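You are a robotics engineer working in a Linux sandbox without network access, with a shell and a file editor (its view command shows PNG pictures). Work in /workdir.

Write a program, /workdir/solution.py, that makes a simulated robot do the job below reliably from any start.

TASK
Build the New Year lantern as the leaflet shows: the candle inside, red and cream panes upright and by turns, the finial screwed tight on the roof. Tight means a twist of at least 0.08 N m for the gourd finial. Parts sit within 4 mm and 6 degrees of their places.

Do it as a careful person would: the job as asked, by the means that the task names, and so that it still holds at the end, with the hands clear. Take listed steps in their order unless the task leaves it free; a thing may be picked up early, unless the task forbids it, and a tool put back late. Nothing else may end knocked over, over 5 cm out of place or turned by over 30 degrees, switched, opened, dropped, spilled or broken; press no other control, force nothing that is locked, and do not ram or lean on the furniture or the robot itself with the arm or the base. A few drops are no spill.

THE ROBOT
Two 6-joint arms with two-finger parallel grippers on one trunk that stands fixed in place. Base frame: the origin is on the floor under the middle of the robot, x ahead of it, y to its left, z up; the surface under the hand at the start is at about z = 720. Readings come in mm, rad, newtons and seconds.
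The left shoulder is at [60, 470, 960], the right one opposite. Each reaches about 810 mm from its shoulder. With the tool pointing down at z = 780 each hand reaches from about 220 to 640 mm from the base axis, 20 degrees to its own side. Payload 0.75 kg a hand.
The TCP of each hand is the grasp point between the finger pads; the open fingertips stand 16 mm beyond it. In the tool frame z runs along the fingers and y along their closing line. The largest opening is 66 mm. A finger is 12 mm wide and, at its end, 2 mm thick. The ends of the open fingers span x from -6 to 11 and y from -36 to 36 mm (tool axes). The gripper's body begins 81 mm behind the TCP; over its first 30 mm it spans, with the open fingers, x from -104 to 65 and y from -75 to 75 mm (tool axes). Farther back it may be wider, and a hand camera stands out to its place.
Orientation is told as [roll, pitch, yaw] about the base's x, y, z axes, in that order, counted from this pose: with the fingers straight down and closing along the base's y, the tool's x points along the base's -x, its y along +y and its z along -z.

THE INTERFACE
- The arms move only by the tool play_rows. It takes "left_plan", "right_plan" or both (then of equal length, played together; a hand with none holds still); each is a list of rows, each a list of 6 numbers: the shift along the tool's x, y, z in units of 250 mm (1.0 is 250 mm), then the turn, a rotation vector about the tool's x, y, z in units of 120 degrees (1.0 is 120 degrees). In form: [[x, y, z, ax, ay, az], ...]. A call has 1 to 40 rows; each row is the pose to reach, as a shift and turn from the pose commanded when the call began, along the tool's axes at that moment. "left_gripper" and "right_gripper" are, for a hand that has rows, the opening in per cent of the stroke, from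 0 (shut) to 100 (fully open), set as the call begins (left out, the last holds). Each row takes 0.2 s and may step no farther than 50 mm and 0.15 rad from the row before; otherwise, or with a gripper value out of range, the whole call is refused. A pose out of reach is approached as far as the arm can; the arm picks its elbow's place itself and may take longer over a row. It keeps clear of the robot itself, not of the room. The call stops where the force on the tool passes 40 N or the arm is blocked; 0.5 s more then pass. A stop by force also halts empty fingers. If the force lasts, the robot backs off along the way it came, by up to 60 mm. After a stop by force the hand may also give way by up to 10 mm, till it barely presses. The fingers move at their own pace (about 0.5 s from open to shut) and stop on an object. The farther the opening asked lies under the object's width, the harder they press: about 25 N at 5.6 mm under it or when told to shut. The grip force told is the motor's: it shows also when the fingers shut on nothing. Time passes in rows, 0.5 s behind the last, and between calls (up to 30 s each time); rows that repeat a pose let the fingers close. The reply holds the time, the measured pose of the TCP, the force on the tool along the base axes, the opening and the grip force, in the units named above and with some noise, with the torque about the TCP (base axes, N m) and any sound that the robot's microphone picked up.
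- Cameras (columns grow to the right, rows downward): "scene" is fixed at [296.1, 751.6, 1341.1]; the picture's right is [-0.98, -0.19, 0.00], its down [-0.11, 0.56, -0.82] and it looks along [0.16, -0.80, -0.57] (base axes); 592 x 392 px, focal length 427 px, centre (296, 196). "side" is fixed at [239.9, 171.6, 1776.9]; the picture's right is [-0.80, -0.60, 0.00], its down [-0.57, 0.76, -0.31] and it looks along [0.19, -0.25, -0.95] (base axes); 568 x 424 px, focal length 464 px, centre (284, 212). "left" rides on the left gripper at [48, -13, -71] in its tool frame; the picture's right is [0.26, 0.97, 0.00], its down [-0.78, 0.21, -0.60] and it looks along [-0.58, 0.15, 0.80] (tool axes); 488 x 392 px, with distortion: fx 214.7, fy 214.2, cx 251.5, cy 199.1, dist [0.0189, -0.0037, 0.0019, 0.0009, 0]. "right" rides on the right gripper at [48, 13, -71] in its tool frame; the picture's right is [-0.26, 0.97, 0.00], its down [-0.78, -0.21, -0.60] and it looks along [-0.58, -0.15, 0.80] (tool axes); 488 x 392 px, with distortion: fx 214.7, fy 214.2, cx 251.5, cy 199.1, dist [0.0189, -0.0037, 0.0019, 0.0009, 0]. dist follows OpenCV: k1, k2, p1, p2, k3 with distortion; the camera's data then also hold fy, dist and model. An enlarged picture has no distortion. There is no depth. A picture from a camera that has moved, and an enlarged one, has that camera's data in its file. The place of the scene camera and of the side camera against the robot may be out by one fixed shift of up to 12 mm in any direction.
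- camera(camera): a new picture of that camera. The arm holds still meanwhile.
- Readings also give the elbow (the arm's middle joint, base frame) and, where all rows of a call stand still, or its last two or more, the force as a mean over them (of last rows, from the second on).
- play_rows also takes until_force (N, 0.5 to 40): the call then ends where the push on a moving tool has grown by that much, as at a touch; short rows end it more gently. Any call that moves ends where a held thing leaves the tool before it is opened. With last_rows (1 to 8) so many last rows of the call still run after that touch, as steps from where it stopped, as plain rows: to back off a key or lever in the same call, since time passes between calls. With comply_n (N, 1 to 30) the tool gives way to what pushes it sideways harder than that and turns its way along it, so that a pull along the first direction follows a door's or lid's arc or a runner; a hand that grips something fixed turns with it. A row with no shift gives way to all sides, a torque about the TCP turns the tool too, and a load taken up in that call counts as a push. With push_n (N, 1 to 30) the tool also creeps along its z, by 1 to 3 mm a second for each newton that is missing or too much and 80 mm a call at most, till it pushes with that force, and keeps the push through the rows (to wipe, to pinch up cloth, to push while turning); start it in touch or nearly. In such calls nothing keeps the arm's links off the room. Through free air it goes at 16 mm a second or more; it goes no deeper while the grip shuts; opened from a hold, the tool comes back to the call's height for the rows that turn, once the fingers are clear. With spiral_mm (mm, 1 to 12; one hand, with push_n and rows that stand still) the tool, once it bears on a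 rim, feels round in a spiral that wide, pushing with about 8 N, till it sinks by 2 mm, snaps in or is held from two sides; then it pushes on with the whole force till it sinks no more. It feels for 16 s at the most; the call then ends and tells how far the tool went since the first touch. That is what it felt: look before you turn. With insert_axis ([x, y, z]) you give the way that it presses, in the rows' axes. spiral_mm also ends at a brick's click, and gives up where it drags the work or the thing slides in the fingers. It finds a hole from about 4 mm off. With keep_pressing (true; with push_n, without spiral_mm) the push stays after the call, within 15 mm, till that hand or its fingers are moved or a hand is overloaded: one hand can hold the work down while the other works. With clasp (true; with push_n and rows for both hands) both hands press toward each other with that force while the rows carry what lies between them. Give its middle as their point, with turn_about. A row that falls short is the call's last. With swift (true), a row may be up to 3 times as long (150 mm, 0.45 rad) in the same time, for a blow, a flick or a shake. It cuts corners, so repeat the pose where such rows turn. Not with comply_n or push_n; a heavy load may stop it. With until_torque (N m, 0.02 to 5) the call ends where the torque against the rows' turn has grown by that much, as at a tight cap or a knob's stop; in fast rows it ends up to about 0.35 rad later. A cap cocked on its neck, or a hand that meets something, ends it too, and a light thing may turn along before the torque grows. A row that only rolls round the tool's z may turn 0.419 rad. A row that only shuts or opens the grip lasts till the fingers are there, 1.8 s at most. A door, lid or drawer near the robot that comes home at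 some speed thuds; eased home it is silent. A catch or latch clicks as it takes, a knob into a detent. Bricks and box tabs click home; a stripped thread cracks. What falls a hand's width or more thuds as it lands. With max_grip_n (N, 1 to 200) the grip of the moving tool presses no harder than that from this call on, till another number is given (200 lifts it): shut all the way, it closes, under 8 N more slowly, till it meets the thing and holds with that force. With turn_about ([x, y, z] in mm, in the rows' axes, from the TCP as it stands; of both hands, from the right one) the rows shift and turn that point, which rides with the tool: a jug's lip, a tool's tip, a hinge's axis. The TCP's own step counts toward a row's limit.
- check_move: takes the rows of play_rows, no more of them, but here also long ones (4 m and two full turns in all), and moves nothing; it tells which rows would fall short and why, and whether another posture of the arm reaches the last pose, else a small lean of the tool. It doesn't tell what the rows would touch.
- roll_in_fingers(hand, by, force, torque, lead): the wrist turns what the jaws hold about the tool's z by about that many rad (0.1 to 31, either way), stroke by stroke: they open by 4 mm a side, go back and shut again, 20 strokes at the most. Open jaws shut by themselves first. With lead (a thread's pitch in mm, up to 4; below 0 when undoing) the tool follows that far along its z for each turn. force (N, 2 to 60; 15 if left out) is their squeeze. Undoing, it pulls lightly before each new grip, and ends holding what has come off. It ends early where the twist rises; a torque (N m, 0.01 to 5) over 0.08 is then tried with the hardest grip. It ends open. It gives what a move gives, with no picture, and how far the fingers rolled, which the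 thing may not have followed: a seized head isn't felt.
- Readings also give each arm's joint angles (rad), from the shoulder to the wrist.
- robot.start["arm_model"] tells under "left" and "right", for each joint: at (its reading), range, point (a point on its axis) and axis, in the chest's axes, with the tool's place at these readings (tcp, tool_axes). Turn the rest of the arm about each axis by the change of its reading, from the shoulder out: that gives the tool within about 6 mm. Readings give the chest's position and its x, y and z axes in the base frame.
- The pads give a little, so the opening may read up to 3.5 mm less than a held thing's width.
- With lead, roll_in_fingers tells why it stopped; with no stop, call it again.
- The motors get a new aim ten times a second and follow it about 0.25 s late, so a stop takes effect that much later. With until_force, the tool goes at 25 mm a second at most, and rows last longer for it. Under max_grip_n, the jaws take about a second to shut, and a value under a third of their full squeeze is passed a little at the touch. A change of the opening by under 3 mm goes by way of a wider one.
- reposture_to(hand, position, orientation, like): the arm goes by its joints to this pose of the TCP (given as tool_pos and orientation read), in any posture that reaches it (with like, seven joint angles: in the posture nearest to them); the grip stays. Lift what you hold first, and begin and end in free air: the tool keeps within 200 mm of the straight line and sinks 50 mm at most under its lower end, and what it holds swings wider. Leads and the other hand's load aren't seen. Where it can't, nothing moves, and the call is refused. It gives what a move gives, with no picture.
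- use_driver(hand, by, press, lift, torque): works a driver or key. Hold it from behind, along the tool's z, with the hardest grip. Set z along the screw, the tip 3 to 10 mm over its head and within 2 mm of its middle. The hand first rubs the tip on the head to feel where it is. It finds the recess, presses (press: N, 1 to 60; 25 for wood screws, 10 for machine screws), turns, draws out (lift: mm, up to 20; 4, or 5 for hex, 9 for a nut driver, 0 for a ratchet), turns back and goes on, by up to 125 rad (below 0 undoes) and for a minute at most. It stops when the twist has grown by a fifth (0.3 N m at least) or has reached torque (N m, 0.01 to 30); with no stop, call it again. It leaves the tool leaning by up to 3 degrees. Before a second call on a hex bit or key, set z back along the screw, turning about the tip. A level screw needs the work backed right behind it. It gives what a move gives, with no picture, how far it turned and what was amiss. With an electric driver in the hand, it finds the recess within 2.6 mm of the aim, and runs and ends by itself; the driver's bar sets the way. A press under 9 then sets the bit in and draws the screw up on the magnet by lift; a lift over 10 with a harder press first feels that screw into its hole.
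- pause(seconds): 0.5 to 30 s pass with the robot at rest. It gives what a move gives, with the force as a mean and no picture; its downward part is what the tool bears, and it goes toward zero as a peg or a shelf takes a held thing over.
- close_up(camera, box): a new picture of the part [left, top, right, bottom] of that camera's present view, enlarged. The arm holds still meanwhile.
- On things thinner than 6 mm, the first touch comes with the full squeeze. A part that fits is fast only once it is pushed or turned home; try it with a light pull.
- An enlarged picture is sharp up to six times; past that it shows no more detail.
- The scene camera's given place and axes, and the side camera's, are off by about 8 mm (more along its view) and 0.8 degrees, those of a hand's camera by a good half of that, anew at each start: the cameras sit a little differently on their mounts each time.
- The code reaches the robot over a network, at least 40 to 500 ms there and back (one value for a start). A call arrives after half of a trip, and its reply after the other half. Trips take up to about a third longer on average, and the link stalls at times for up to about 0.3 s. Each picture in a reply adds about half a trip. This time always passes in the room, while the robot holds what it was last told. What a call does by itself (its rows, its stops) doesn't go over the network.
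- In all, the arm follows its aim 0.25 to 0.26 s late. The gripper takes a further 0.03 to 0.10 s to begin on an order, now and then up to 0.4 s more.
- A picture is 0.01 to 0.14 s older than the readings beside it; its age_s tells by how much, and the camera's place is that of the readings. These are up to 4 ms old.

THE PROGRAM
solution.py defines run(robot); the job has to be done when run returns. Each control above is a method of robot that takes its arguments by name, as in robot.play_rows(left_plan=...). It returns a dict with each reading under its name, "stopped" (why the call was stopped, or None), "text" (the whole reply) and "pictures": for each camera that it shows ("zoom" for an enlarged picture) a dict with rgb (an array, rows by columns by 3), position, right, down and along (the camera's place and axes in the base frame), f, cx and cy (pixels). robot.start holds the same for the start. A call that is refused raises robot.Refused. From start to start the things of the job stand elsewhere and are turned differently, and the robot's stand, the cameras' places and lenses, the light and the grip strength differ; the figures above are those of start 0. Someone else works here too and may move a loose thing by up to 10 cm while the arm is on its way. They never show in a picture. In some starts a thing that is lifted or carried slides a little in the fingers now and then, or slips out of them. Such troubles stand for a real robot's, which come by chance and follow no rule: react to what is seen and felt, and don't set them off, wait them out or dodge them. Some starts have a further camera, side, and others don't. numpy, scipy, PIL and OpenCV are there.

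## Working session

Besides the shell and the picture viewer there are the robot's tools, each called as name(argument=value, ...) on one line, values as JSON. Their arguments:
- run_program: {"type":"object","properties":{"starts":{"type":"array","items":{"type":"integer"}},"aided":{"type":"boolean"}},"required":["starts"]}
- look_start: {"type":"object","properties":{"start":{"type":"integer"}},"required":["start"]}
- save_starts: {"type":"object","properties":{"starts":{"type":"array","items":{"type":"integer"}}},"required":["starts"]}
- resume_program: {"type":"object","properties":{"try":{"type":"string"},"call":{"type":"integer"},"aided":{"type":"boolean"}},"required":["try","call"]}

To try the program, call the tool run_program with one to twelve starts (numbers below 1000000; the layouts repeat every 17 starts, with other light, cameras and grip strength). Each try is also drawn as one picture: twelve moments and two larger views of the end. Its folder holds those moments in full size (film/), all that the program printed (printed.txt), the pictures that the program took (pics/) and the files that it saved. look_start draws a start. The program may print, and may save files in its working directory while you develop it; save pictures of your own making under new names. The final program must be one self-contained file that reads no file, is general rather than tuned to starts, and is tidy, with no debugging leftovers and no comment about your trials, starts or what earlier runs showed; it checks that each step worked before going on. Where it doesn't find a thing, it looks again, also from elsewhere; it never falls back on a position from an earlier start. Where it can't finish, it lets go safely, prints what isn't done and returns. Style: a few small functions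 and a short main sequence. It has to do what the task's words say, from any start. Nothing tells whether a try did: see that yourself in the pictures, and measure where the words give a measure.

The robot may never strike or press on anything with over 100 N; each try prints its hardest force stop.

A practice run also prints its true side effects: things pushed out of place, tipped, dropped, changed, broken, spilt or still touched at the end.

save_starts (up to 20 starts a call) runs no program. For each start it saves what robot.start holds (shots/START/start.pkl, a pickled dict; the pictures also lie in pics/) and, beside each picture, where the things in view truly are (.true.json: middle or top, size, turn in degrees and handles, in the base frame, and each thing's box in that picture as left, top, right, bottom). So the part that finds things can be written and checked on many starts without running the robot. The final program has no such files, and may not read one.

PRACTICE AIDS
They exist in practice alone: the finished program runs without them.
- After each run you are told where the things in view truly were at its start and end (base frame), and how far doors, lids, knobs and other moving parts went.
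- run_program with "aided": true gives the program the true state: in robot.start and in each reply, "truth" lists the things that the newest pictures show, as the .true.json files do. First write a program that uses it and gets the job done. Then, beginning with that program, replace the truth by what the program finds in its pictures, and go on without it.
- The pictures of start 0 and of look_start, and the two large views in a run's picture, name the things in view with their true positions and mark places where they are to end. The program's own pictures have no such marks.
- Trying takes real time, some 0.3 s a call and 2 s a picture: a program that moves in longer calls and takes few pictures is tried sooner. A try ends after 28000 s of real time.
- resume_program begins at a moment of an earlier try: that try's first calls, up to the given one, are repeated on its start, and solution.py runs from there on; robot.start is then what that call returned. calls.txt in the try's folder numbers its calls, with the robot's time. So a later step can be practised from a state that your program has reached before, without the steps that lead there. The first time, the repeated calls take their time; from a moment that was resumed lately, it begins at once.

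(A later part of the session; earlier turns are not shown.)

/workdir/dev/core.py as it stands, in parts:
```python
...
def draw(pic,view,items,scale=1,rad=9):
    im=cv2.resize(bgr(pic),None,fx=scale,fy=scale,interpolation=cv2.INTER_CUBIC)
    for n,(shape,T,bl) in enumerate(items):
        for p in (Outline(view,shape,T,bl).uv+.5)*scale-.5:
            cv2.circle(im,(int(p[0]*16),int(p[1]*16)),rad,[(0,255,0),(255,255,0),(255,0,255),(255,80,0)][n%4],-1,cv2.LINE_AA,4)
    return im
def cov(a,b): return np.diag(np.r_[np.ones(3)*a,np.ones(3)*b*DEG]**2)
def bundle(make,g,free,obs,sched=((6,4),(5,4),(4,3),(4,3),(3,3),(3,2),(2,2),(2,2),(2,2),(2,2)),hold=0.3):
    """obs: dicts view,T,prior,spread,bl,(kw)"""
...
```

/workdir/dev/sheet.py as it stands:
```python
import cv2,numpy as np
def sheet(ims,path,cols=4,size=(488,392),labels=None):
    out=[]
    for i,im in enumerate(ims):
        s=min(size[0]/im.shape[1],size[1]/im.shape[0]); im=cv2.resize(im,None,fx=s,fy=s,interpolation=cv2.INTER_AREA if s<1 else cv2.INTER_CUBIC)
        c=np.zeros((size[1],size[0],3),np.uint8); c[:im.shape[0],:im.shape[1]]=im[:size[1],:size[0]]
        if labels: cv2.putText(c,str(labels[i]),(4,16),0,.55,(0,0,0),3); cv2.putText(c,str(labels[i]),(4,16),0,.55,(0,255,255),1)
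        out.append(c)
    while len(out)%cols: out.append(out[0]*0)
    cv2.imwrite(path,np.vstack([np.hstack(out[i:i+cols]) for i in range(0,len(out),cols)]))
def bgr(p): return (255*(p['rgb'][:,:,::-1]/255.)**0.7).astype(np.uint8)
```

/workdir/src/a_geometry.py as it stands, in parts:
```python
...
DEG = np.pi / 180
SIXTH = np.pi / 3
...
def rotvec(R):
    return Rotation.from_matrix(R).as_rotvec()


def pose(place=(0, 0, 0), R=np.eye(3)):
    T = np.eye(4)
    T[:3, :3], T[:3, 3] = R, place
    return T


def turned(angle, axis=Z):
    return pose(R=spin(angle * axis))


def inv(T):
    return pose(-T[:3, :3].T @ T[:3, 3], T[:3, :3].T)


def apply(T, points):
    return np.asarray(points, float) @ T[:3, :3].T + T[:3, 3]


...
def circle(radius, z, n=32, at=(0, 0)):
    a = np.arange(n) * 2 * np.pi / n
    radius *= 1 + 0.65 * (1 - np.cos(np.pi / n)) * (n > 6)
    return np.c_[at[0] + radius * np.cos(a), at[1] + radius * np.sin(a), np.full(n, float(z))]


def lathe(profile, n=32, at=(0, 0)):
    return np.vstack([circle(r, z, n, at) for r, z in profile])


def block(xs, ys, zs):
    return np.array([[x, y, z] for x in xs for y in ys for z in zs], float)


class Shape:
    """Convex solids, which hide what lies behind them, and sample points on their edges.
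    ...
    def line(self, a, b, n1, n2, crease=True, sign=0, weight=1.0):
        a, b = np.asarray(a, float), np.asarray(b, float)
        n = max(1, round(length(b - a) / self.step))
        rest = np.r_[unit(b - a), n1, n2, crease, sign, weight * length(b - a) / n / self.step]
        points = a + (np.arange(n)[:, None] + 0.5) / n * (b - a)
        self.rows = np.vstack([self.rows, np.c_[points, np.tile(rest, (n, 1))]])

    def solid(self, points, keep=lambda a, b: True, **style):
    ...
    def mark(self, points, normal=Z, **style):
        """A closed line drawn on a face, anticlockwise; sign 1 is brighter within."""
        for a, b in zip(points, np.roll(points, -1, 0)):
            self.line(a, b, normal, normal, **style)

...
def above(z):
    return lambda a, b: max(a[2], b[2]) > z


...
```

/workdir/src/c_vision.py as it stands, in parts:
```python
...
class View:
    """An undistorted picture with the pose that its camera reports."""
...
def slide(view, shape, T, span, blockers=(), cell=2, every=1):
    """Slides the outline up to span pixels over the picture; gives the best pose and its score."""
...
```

View /workdir/tmp/a.png

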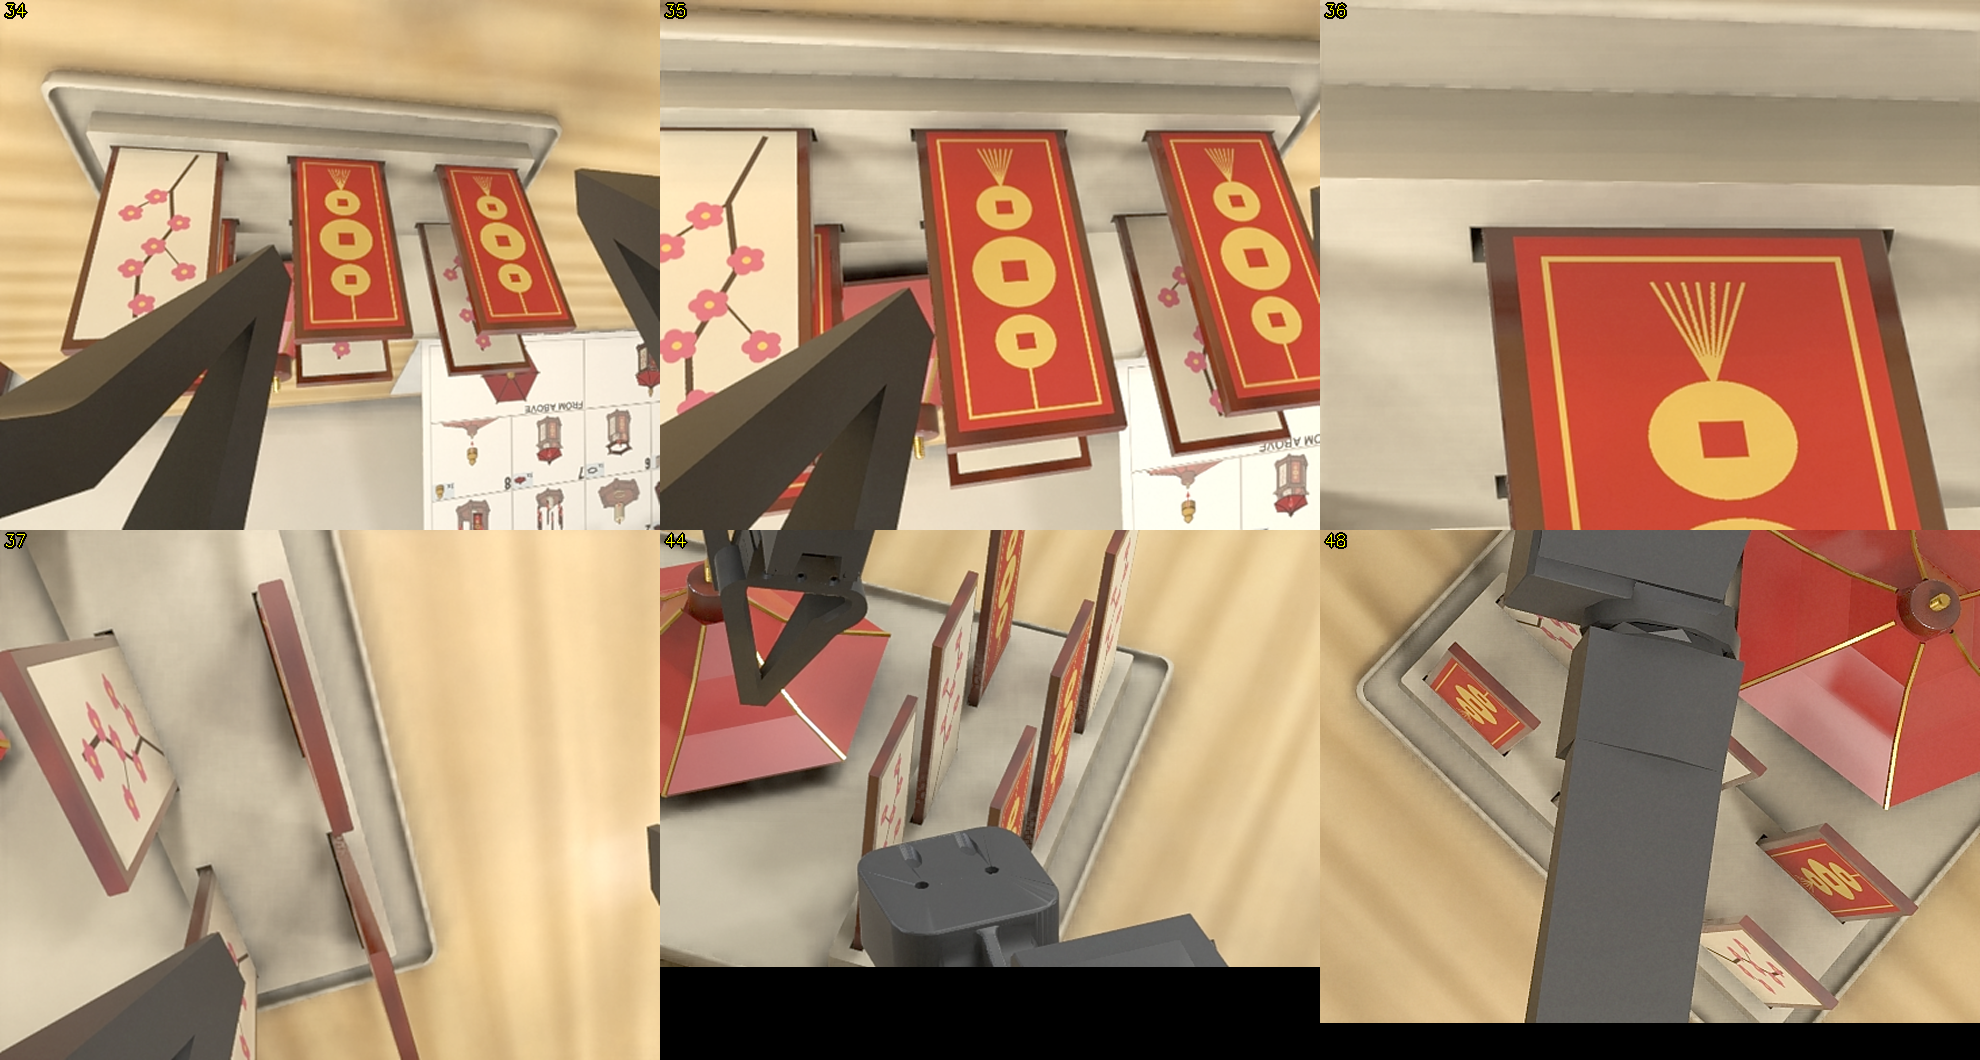

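View /workdir/tmp/b.png

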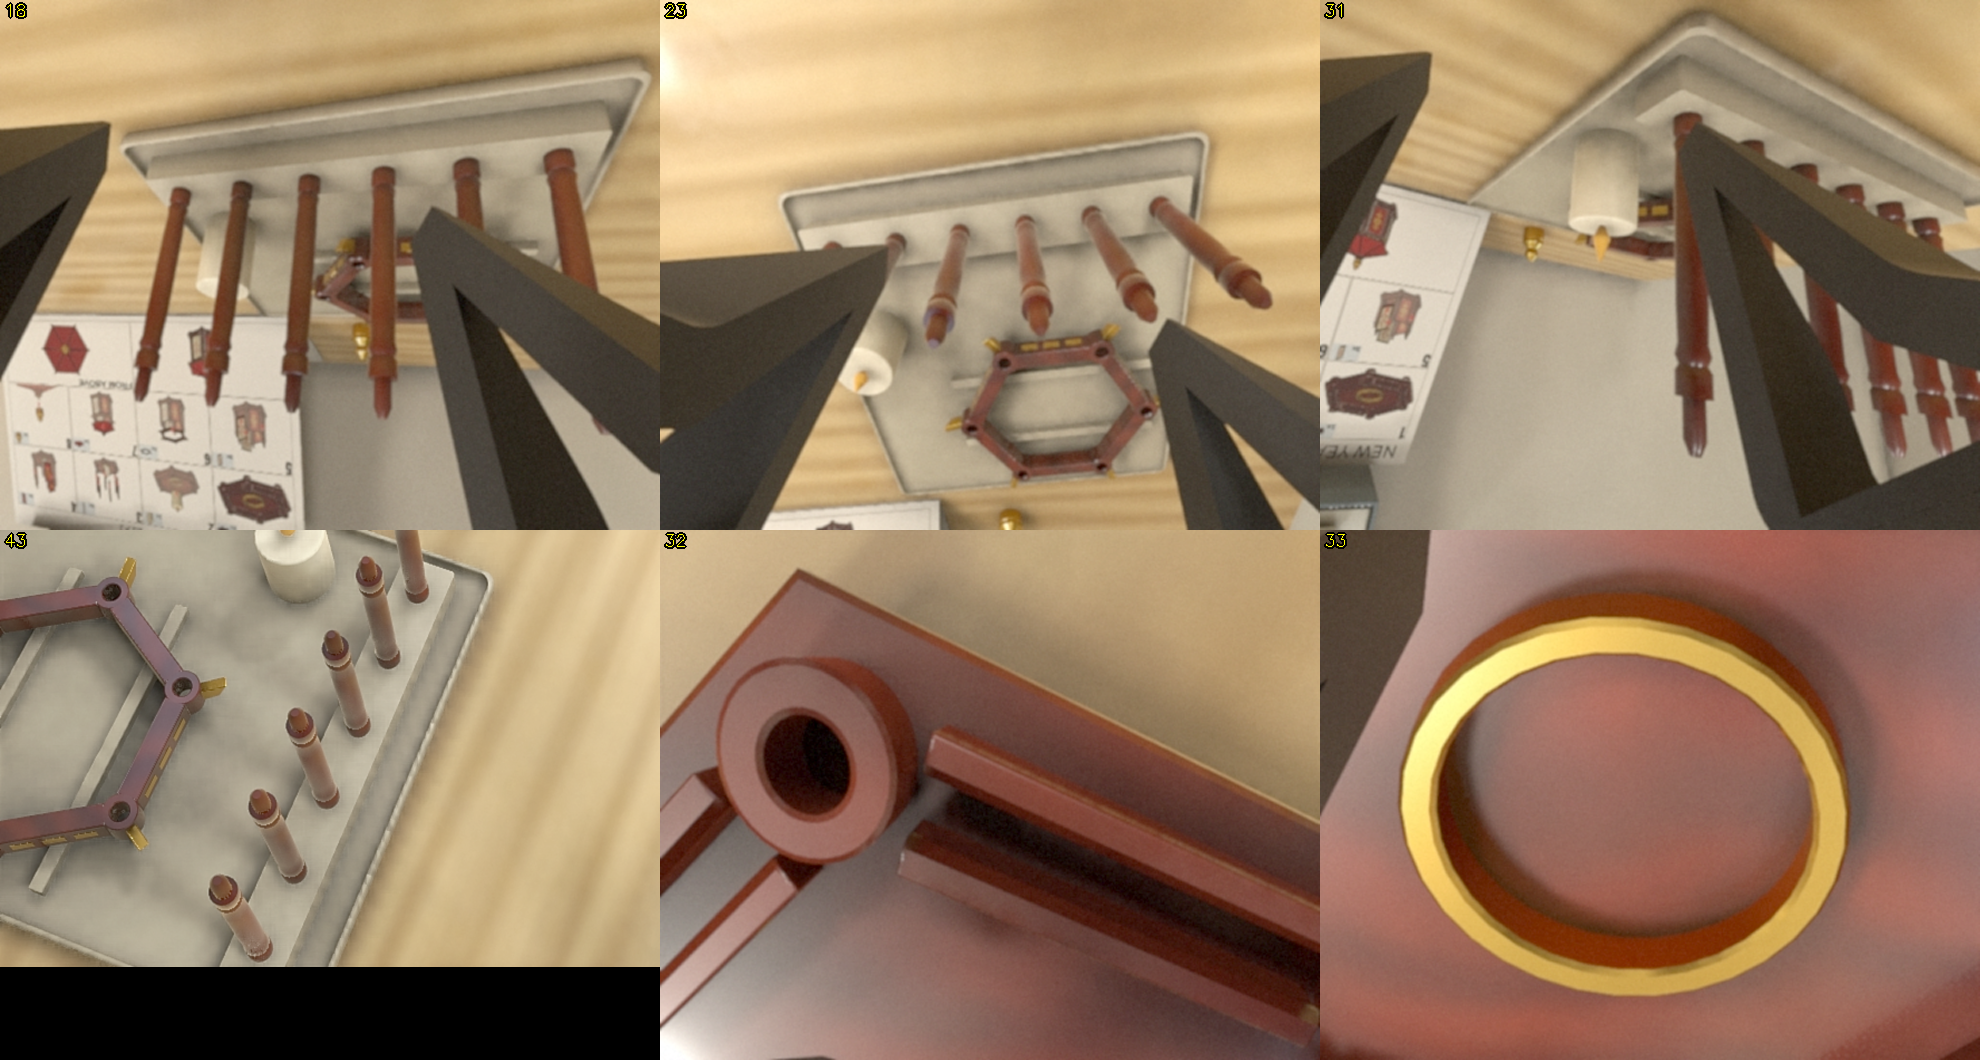

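```bash
cd /workdir && cat > dev/pm.py <<'E'
from core import *
def crown(h=18.,rb=8.4,rh=4.4,ap=60.6,hw=5.,zb0=0.,zb1=18.,t0=78.,t1=93.,tz0=6.,tz1=14.,tt=3.,tw=3.,Rs=70.):
    s=Shape()
    for k in range(6):
        T=turned(k*SIXTH)
        s.solid(apply(T,lathe([(rb,0),(rb,h)],24,(Rs,0))))
        s.mark(apply(T,circle(rh,h,16,(Rs,0))),sign=-1,weight=2)
        s.solid(apply(T,np.vstack([block([t0],[-tw,tw],[tz0-tt,tz0+tt]),block([t1],[-tw,tw],[tz1-tt,tz1+tt])])),weight=.5)
        s.solid(apply(turned((k+.5)*SIXTH),block([ap-hw,ap+hw],[-29,29],[zb0,zb1])),keep=lambda a,b:abs(a[1]-b[1])+abs(a[0]-b[0])>20)
    return s
def roof(r0=86.,z0=10.,r1=58.,z1=20.,r2=34.,z2=33.,r3=14.,z3=52.,rk=11.8,zk=69.,rs=3.,zs=81.,rw=1.,up=1.):
    s=Shape(); P=[(r0,z0),(r1,z1),(r2,z2),(r3,z3)]
    for a,b in zip(P,P[1:]):
        s.solid(lathe([a,b],6),keep=None)
        for k in range(6):
            T=turned(k*SIXTH)
            for sg in (-1,1):
                p,q=apply(T,[[a[0],sg*rw,a[1]+up],[b[0],sg*rw,b[1]+up]])[::sg]
                s.line(p,q,Z,Z,sign=1,weight=.5)
    s.mark(circle(r0,z0,6))
    s.solid(lathe([(rk,z3),(rk,zk)],24),keep=above(z3+1),weight=2)
    s.solid(lathe([(rs,zk),(rs,zs-1),(rs-1,zs)],12),keep=above(zk+1),weight=2)
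    return s
def pane(w=25.,t=2.5,h=124.,fw=3.5,f0=3.5,f1=3.5):
    s=Shape()
    s.solid(block([-t,t],[-w,w],[0,h]))
    for k in (0,1):
        T=turned(k*np.pi)
        s.mark(apply(T,[[t,-w+fw,f0],[t,w-fw,f0],[t,w-fw,h-f1],[t,-w+fw,h-f1]]),T[:3,0],sign=1)
    return s
def post(rt=3.75,zt=3.5,r0=2.,s0=18.,s1=128.,rc=6.2,c=8.,rb=6.1,rsh=5.3,rm=5.9):
    s=Shape()
    for prof in ([(r0,0),(rt,zt),(rt,s0)],[(rc,s0),(rc,s0+c)],[(5,s0+c+2),(rb,s0+c+5),(rsh,s0+c+9)],[(rsh,s0+c+9),(rm,73),(rsh,s1-c-9)],[(rsh,s1-c-9),(rb,s1-c-5),(5,s1-c-2)],[(rc,s1-c),(rc,s1)],[(rt,s1),(rt,144-zt),(r0,144)]):
        s.solid(lathe(prof,16),keep=upright)
    return s
def candle(r=19.,h=53.,e=1.5,rf=4.7,zf=60.):
    s=Shape()
    s.solid(lathe([(r,0),(r,h-e),(r-e,h)],32))
    s.solid(lathe([(1.8,h),(rf,zf),(.6,73)],12),keep=upright,weight=2)
    return s
def finial(r=12.3,h=16.,rn=6.2,zn=24.,rb=7.8,zb=29.5,rt=1.5,zt=38.5):
    s=Shape(1.5)
    s.solid(lathe([(r,0),(r,h),(rn,zn)],24))
    s.solid(lathe([(rn,zn),(rb,zb),(rt,zt)],16),keep=upright)
    return s
E
cat > tmp/b1.py <<'E'
import sys; sys.path.insert(0,'dev')
from pm import *
import pm,inspect
LOG,MOV,st=pickle.load(open('runs/006_start5/log.pkl','rb')); cams=pickle.load(open('tmp/cams6.pkl','rb'))
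def defaults(f): return {k:v.default for k,v in inspect.signature(f).parameters.items()}
def obs(idx,Tw,mm=1.,deg=.4,bl=()):
    o=[]
    for i in idx:
        v=View(LOG[i]['pic'],''); T=inv(cams[i][0])@Tw; far=cams[i][1] is None
        o.append(dict(i=i,view=v,T=T,prior=T,spread=cov(15,1) if far else cov(mm,deg),bl=[(b,inv(cams[i][0])@Tb,0) for b,Tb in bl]))
    return o
def show(o,S,path='tmp/a.png',cols=3):
    sheet([draw(LOG[x['i']]['pic'],x['view'],[(S,x['T'],x['bl'])],1.35) for x in o],path,cols=cols,size=(660,530),labels=[x['i'] for x in o])
    for x in o: print(x['i'],(cams[x['i']][0]@x['T'])[:3,3],np.degrees(rotvec((cams[x['i']][0]@x['T'])[:3,:3])))
if __name__=='__main__':
    g=defaults(crown); o=obs([25,27,28,29,45,49],pose([605,345,733])@turned(-90*DEG))
    for x in o: x['T'],s=slide(x['view'],crown(),x['T'],80 if x['i']>42 else 15); print(s)
    g=bundle(crown,g,['rb','rh','ap','hw','zb0','zb1','t1','tz0','tz1','tt','tw'],o); show(o,crown(**g))
    g=defaults(roof); o=obs([38,39,40,41,42,46],pose([623,-354,725])@turned(-85*DEG))
    for x in o: x['T'],s=slide(x['view'],roof(),x['T'],80 if x['i']>41 else 15); print(s)
    show(o,roof(**g),'tmp/b.png')
E
time python3 tmp/b1.py
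```

```text
0.575952035544036
0.6089026174198061
0.6064377218422414
0.5677557809061073
0.5582691156164731
0.5151391635070405
score [0.72 0.75 0.75 0.74 0.69 0.79] {'h': 18.0, 'rb': 9.2, 'rh': 5.01, 'ap': 60.65, 'hw': 5.88, 'zb0': 1.31, 'zb1': 17.8, 't0': 78.0, 't1': 92.19, 'tz0': 7.73, 'tz1': 12.01, 'tt': 4.68, 'tw': 2.7, 'Rs': 70.0}
25 [606.62 346.14 734.05] [  0.4    0.06 -89.77]
27 [606.63 346.15 734.03] [  0.26   0.1  -89.74]
28 [606.66 346.22 733.99] [  0.3   -0.04 -89.87]
29 [606.66 345.53 733.58] [  0.39  -0.06 -89.92]
45 [605.6  337.43 739.69] [ -0.23  -0.44 -90.  ]
49 [603.96 341.57 735.61] [  0.03   0.32 -90.07]
0.4645225803662655
0.41693914677306393
0.4885383692404746
0.41748163629839435
0.37413784440052805
0.41268421854616344
38 [ 626.06 -354.25  726.58] [  0.41  -0.55 -84.99]
39 [ 626.4  -353.79  726.72] [  0.52  -0.55 -84.94]
40 [ 626.07 -354.4   726.7 ] [  0.55  -0.79 -85.  ]
41 [ 624.75 -353.46  725.91] [  0.43  -0.33 -84.88]
42 [ 624.27 -363.95  735.23] [ -0.35  -0.56 -85.08]
46 [ 623.05 -359.22  725.59] [ -0.19  -0.19 -85.09]
real	0m7.191s
user	0m6.681s
sys	0m0.180s
```

View /workdir/tmp/a.png

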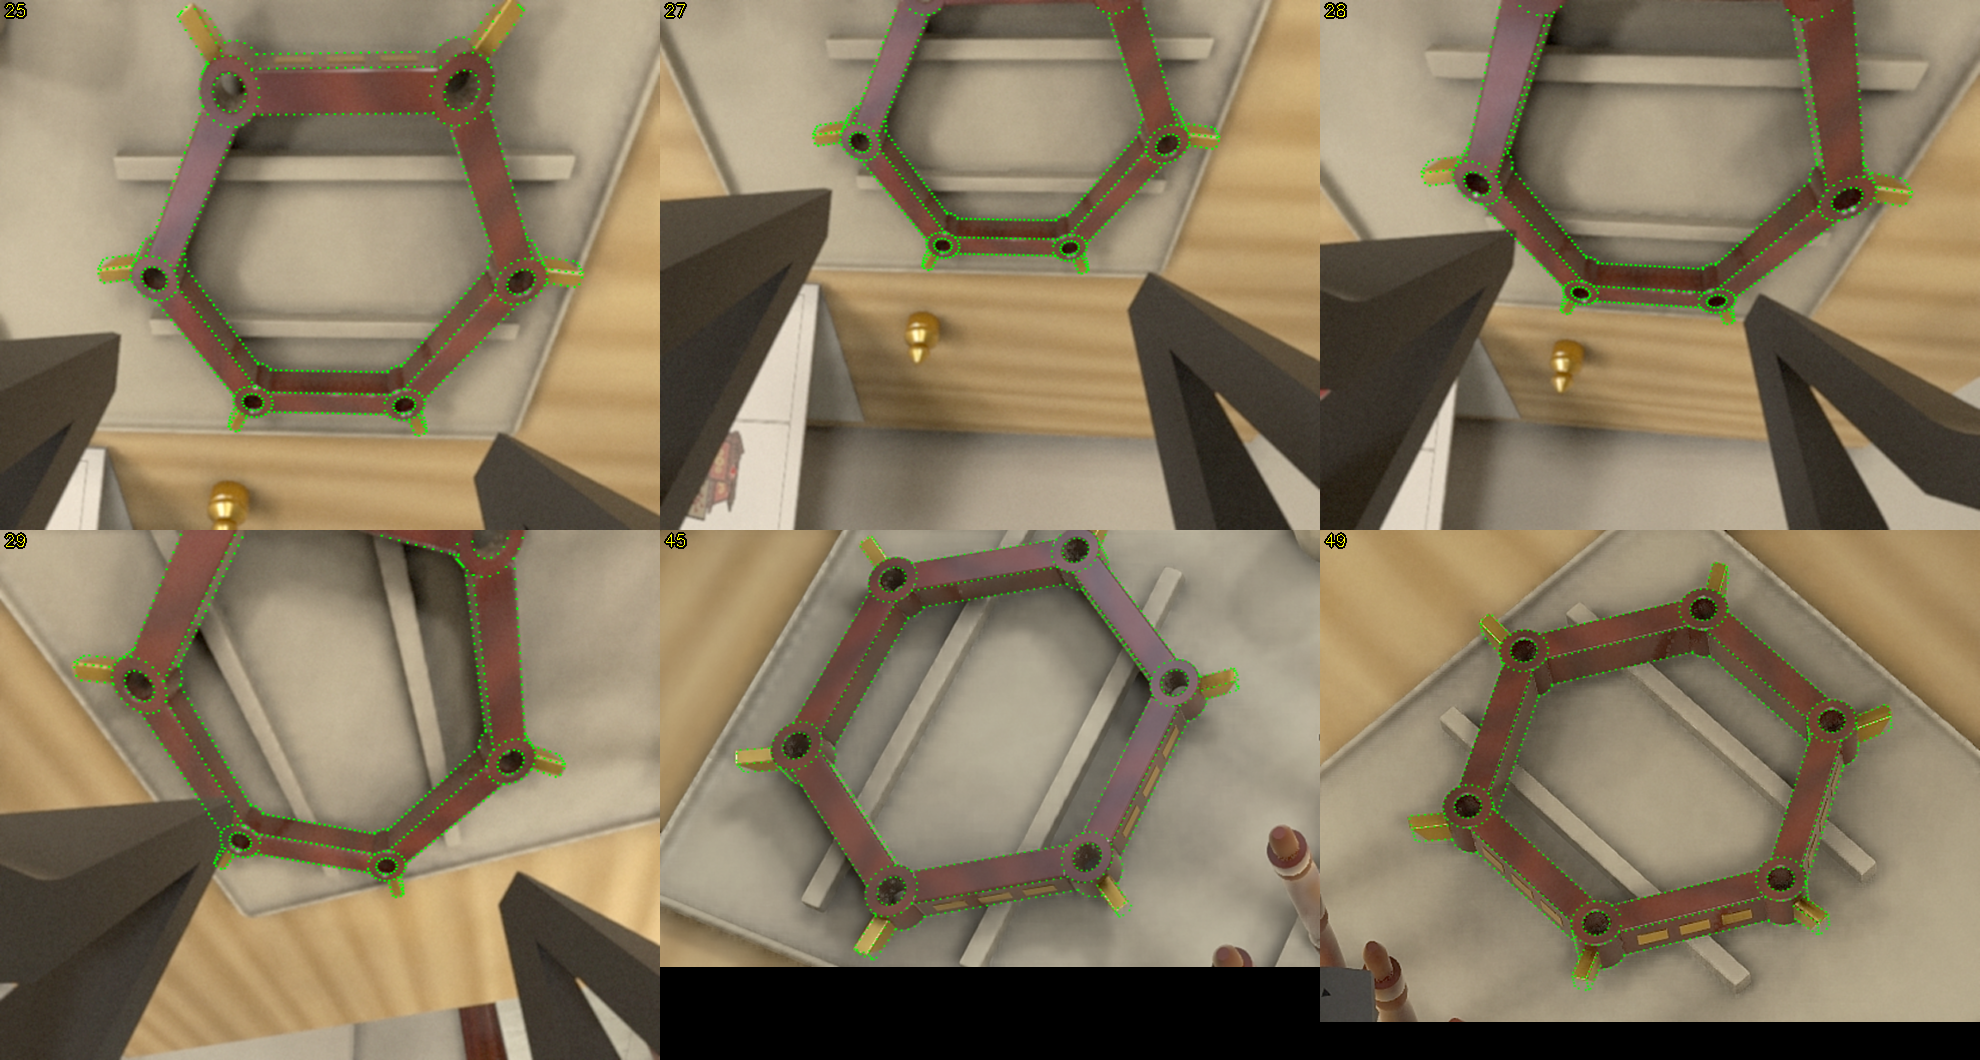

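View /workdir/tmp/b.png

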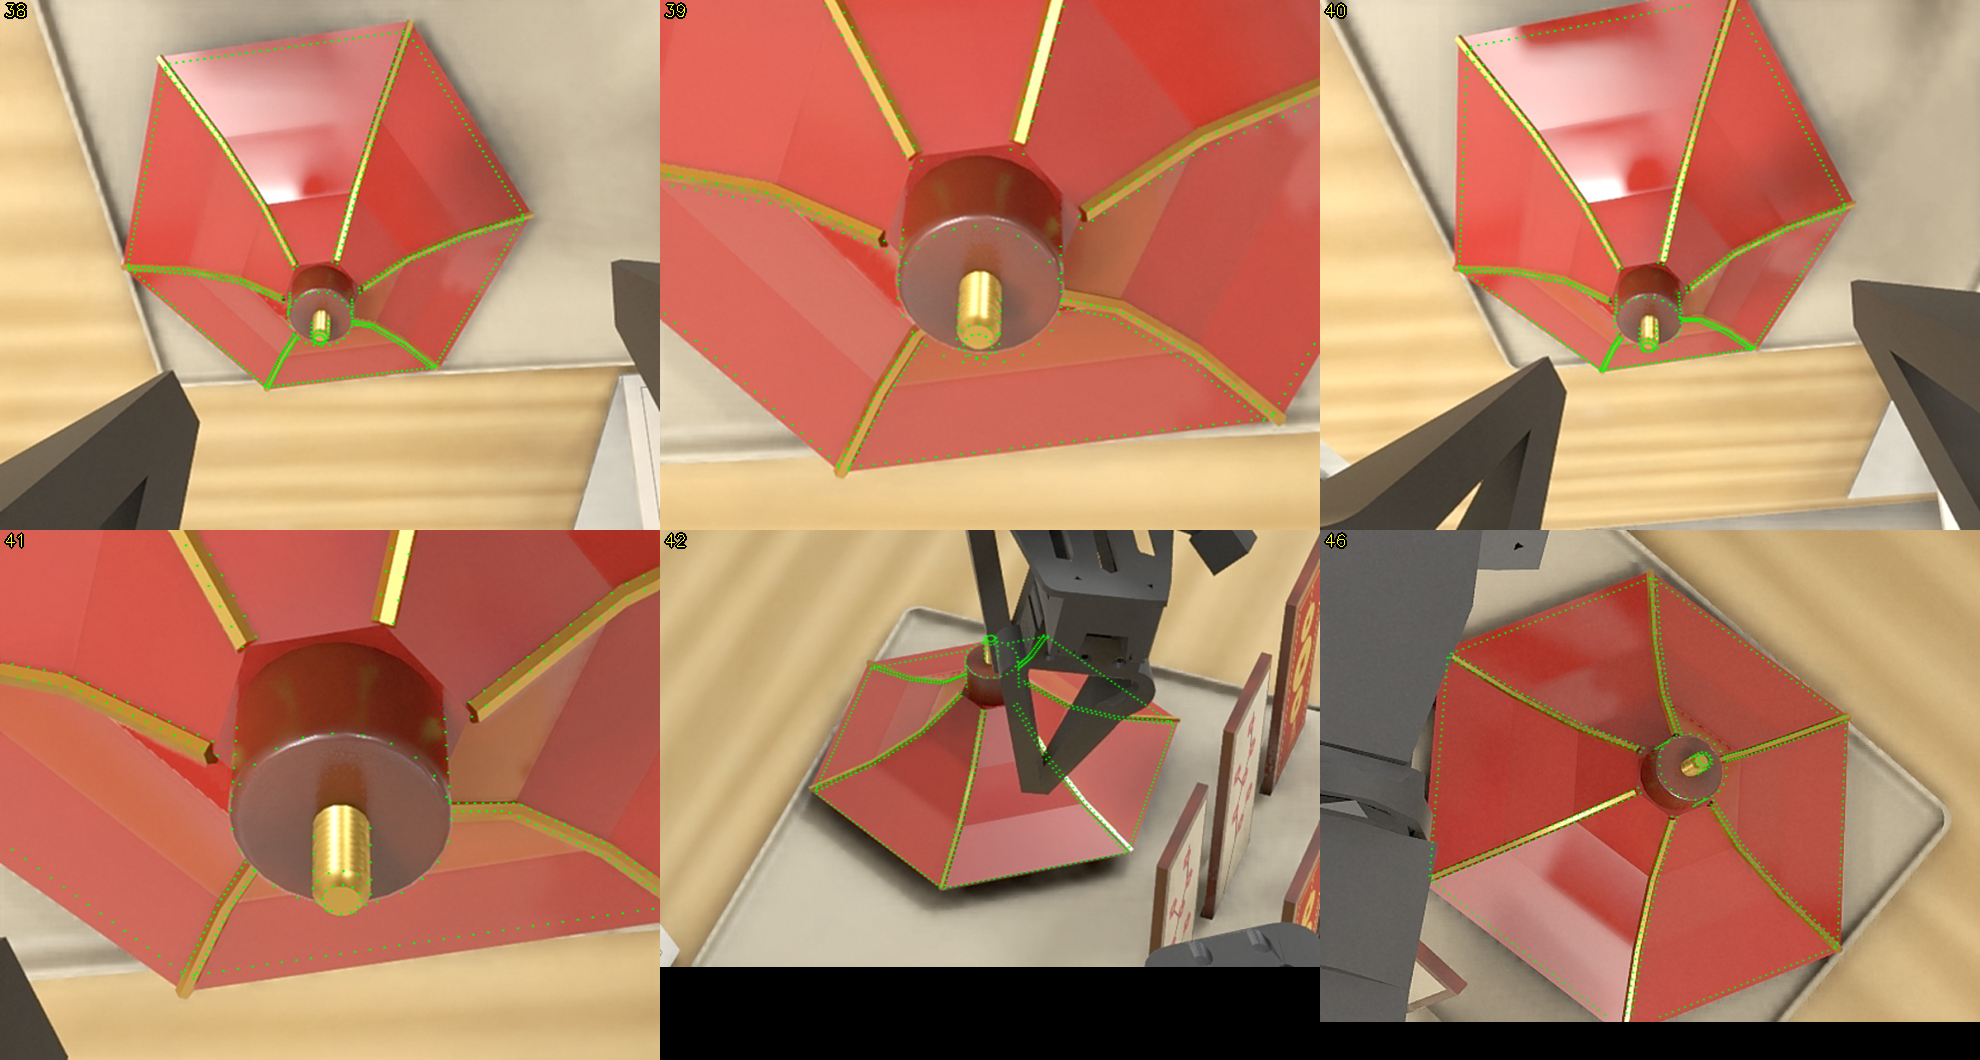

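```bash
cd /workdir && cat > tmp/b2.py <<'E'
import sys; sys.path.insert(0,'tmp')
from b1 import *
g=defaults(roof); g['r0']=88; o=obs([38,39,40,41,42,46],pose([624.5,-353.5,725.5])@turned(-85*DEG),1.5,.5)
for x in o: x['T'],s=slide(x['view'],roof(**g),x['T'],80 if x['i']>41 else 15)
g=bundle(roof,g,['z0','z1','z2','z3','rk','zk','rs','rw'],o); g=bundle(roof,g,['z0','z1','z2','z3','rk','zk','rs','rw','r1','r2'],o);show(o,roof(**g),'tmp/b.png')
g=defaults(post); o=[]
for i,ys in [(18,[215,255,295,335]),(19,[335]),(20,[335]),(21,[335]),(22,[295]),(23,[295,335,375,415]),(31,[215]),(43,[255,295,335,375,415])]:
    for y in ys:
        x=obs([i],pose([451,y+.5,726.5]),1,.5)[0]; x['T'],s=slide(x['view'],post(),x['T'],35 if i>41 else 10); o.append(x)
g=bundle(post,g,['rt','zt','r0','s1','rc','c','rb','rsh','rm'],o)
S=post(**g)
sheet([draw(LOG[i]['pic'],[x for x in o if x['i']==i][0]['view'],[(S,x['T'],()) for x in o if x['i']==i],1.35) for i in (18,19,21,22,23,31)],'tmp/a.png',cols=3,size=(660,530))
E
time python3 tmp/b2.py
```

```text
score [0.82 0.77 0.83 0.75 0.66 0.84] {'r0': 88.0, 'z0': 13.06, 'r1': 58.0, 'z1': 22.54, 'r2': 34.0, 'z2': 35.58, 'r3': 14.0, 'z3': 54.92, 'rk': 11.69, 'zk': 68.58, 'rs': 2.97, 'zs': 81.0, 'rw': 0.77, 'up': 1.0}
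score [0.82 0.78 0.84 0.75 0.66 0.84] {'r0': 88.0, 'z0': 13.05, 'r1': 57.55, 'z1': 22.78, 'r2': 34.71, 'z2': 35.07, 'r3': 14.0, 'z3': 54.8, 'rk': 11.69, 'zk': 68.58, 'rs': 2.97, 'zs': 81.0, 'rw': 0.77, 'up': 1.0}
38 [ 624.1  -353.53  726.36] [  0.04   0.07 -84.71]
39 [ 624.04 -353.53  726.36] [ -0.     0.09 -84.71]
40 [ 624.2  -353.58  725.91] [ -0.     0.07 -84.73]
41 [ 624.05 -353.57  725.99] [ -0.04   0.11 -84.72]
42 [ 622.62 -360.69  737.62] [ -0.34  -0.42 -85.01]
46 [ 620.64 -357.91  727.43] [ -0.02   0.33 -84.96]
score [0.88 0.85 0.87 0.75 0.86 0.62 0.8  0.47 0.78 0.66 0.75 0.86 0.65 0.85 0.79 0.77 0.71 0.73] {'rt': 3.77, 'zt': 4.59, 'r0': 1.83, 's0': 18.0, 's1': 125.95, 'rc': 6.16, 'c': 6.98, 'rb': 6.05, 'rsh': 5.37, 'rm': 5.5}
real	0m7.632s
user	0m7.418s
sys	0m0.173s
```

View /workdir/tmp/a.png

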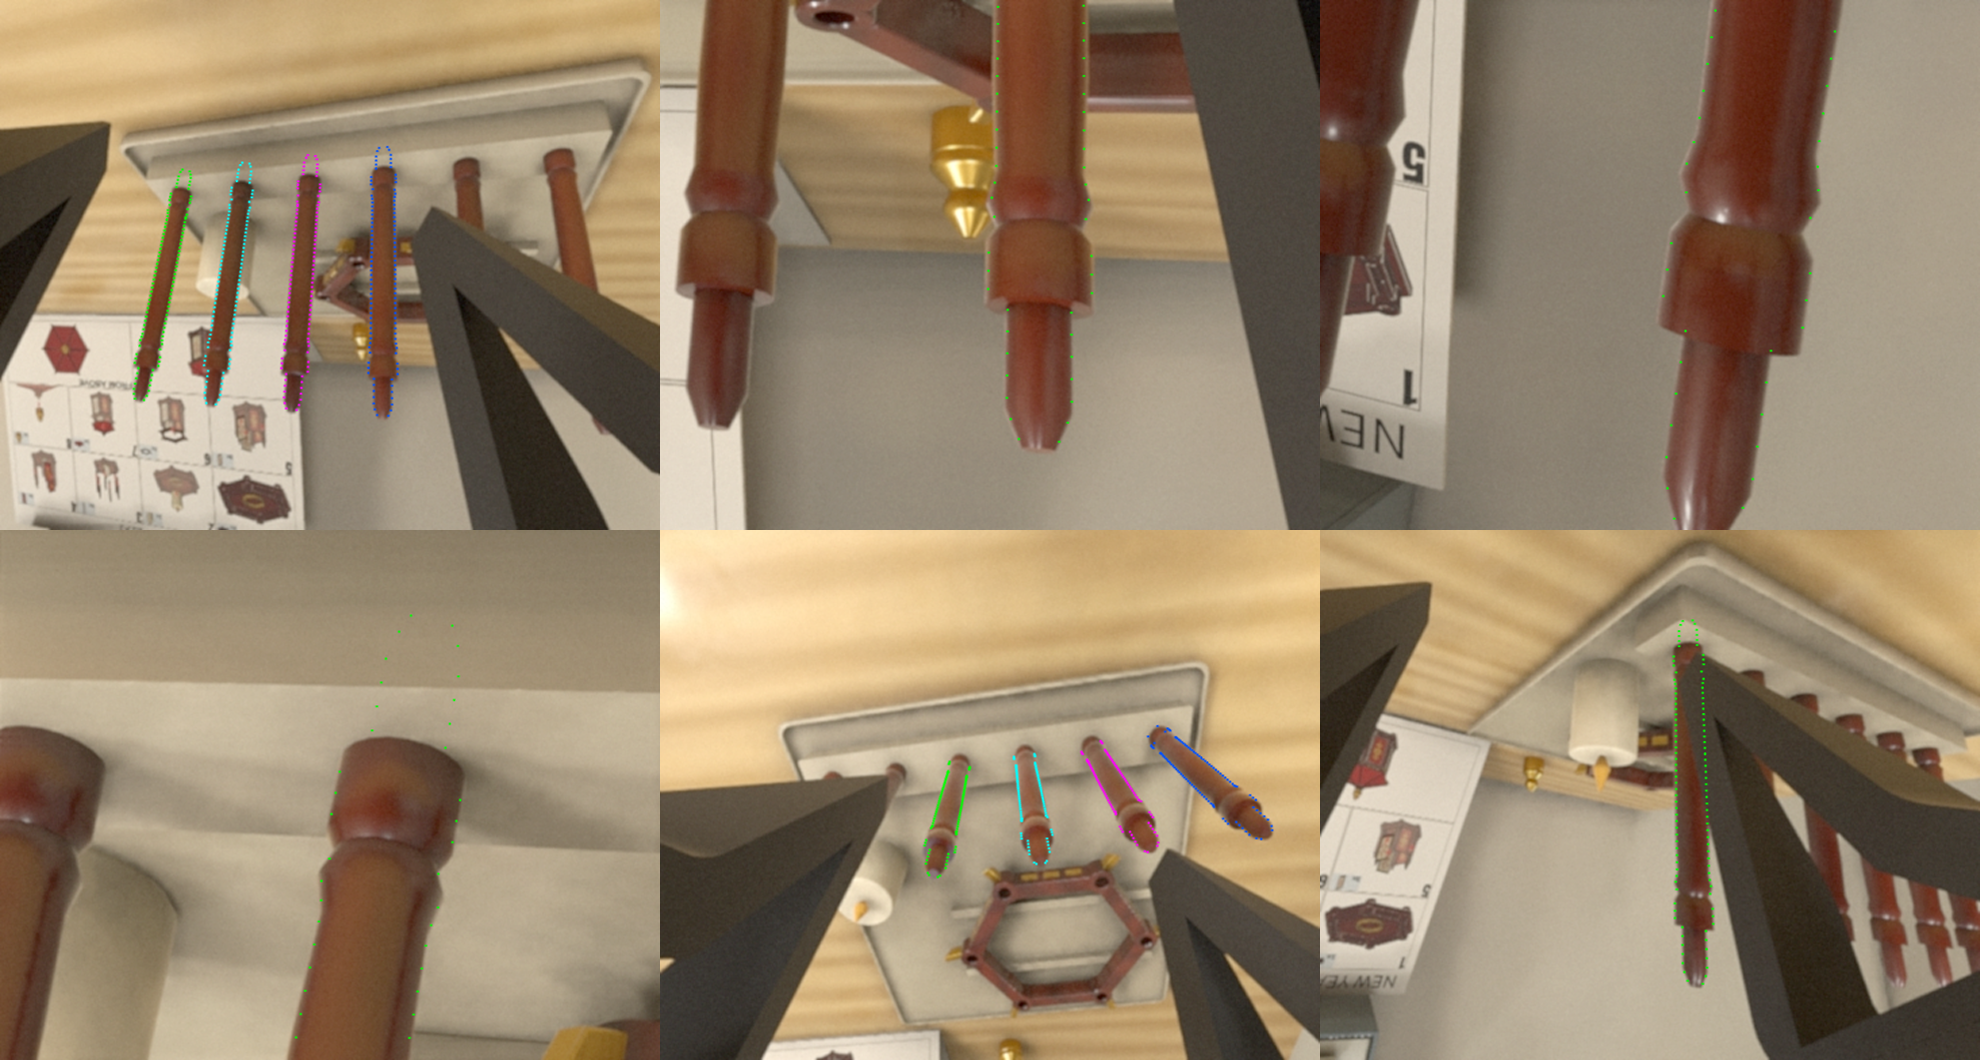

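```bash
cd /workdir && cat > tmp/b3.py <<'E'
import sys; sys.path.insert(0,'tmp')
from b1 import *
rack=Shape(); rack.solid(block([420,520],[-440,-190],[720,739]))
g=defaults(pane); o=[]
for i,ps in [(34,[(442,-315,-1),(442,-233,-1),(442,-397,-1)]),(35,[(442,-315,-1)]),(36,[(442,-315,-1)]),(37,[(442,-315,-1),(495,-315,-1)]),(44,[(495,-315,-1)]),(48,[(442,-397,-1),(442,-233,-1)])]:
    for px,py,sg in ps:
        Tw=pose([px+.5,py,787.5])@turned(sg*3*DEG,Y)@pose([0,0,-62])
        x=obs([i],Tw,2,2,[(rack,np.eye(4))])[0]; x['T'],s=slide(x['view'],pane(),x['T'],35 if i>41 else 15,x['bl']); x['T'],s,_=fit(x['view'],pane(),x['T'],x['prior'],x['spread'],x['bl'],(14,10,8,5)); o.append(x)
g=bundle(pane,g,['t','fw','f1','w'],o)
S=pane(**g)
sheet([draw(LOG[i]['pic'],[x for x in o if x['i']==i][0]['view'],[(S,x['T'],x['bl']) for x in o if x['i']==i],1.35) for i in (34,35,36,37,44,48)],'tmp/a.png',cols=3,size=(660,530))
for x in o: print(x['i'],apply(cams[x['i']][0]@x['T'],[0,0,62]),np.degrees(rotvec((cams[x['i']][0]@x['T'])[:3,:3])))
g=defaults(candle); o=obs([24,26,30,31],pose([521,221,725.5]),1.5,.3)
for x in o: x['T'],s=slide(x['view'],candle(),x['T'],15)
g=bundle(candle,g,['r','h','e','rf','zf'],o); S1=candle(**g)
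g=defaults(finial); o2=obs([19,27,28,30,25],pose([767,287,720.5]),3,.3)
for x in o2: x['T'],s=slide(x['view'],finial(),x['T'],25)
g=bundle(finial,g,['r','h','rn','zn','rb','zb','zt'],o2); S2=finial(**g)
sheet([draw(LOG[x['i']]['pic'],x['view'],[(S,x['T'],())],1.35) for S,oo in ((S1,o[:3]),(S2,[o2[0],o2[2],o2[3]])) for x in oo],'tmp/b.png',cols=3,size=(660,530))
E
time python3 tmp/b3.py
```

```text
score [0.87 0.68 0.56 0.9  0.88 0.94 0.77 0.72 0.74 0.72] {'w': 24.85, 't': 2.54, 'h': 124.0, 'fw': 3.25, 'f0': 3.5, 'f1': 4.04}
34 [ 442.66 -314.82  787.98] [ 0.12 -2.87 -0.02]
34 [ 442.67 -232.91  788.44] [ 0.3  -3.19 -0.34]
34 [ 441.58 -396.16  785.46] [-0.67 -4.5   1.91]
35 [ 442.75 -315.51  788.02] [ 0.18 -3.07 -0.48]
36 [ 442.83 -315.47  787.52] [ 0.13 -2.92 -1.21]
37 [ 442.23 -315.01  788.52] [ 0.09 -2.47  0.1 ]
37 [ 496.07 -315.    788.11] [-0.15 -2.91  0.09]
44 [ 495.29 -323.58  796.63] [-0.18 -3.25  0.07]
48 [ 439.48 -400.86  791.53] [-0.04 -3.21  0.02]
48 [ 441.09 -236.94  788.46] [ 0.17 -3.24 -0.11]
score [0.68 0.61 0.6  0.68] {'r': 19.02, 'h': 52.57, 'e': 0.15, 'rf': 4.65, 'zf': 59.2}
score [0.56 0.66 0.64 0.82 0.75] {'r': 12.31, 'h': 17.67, 'rn': 6.34, 'zn': 24.74, 'rb': 8.14, 'zb': 31.67, 'rt': 1.5, 'zt': 36.97}
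real	0m3.599s
user	0m3.599s
sys	0m0.161s
```

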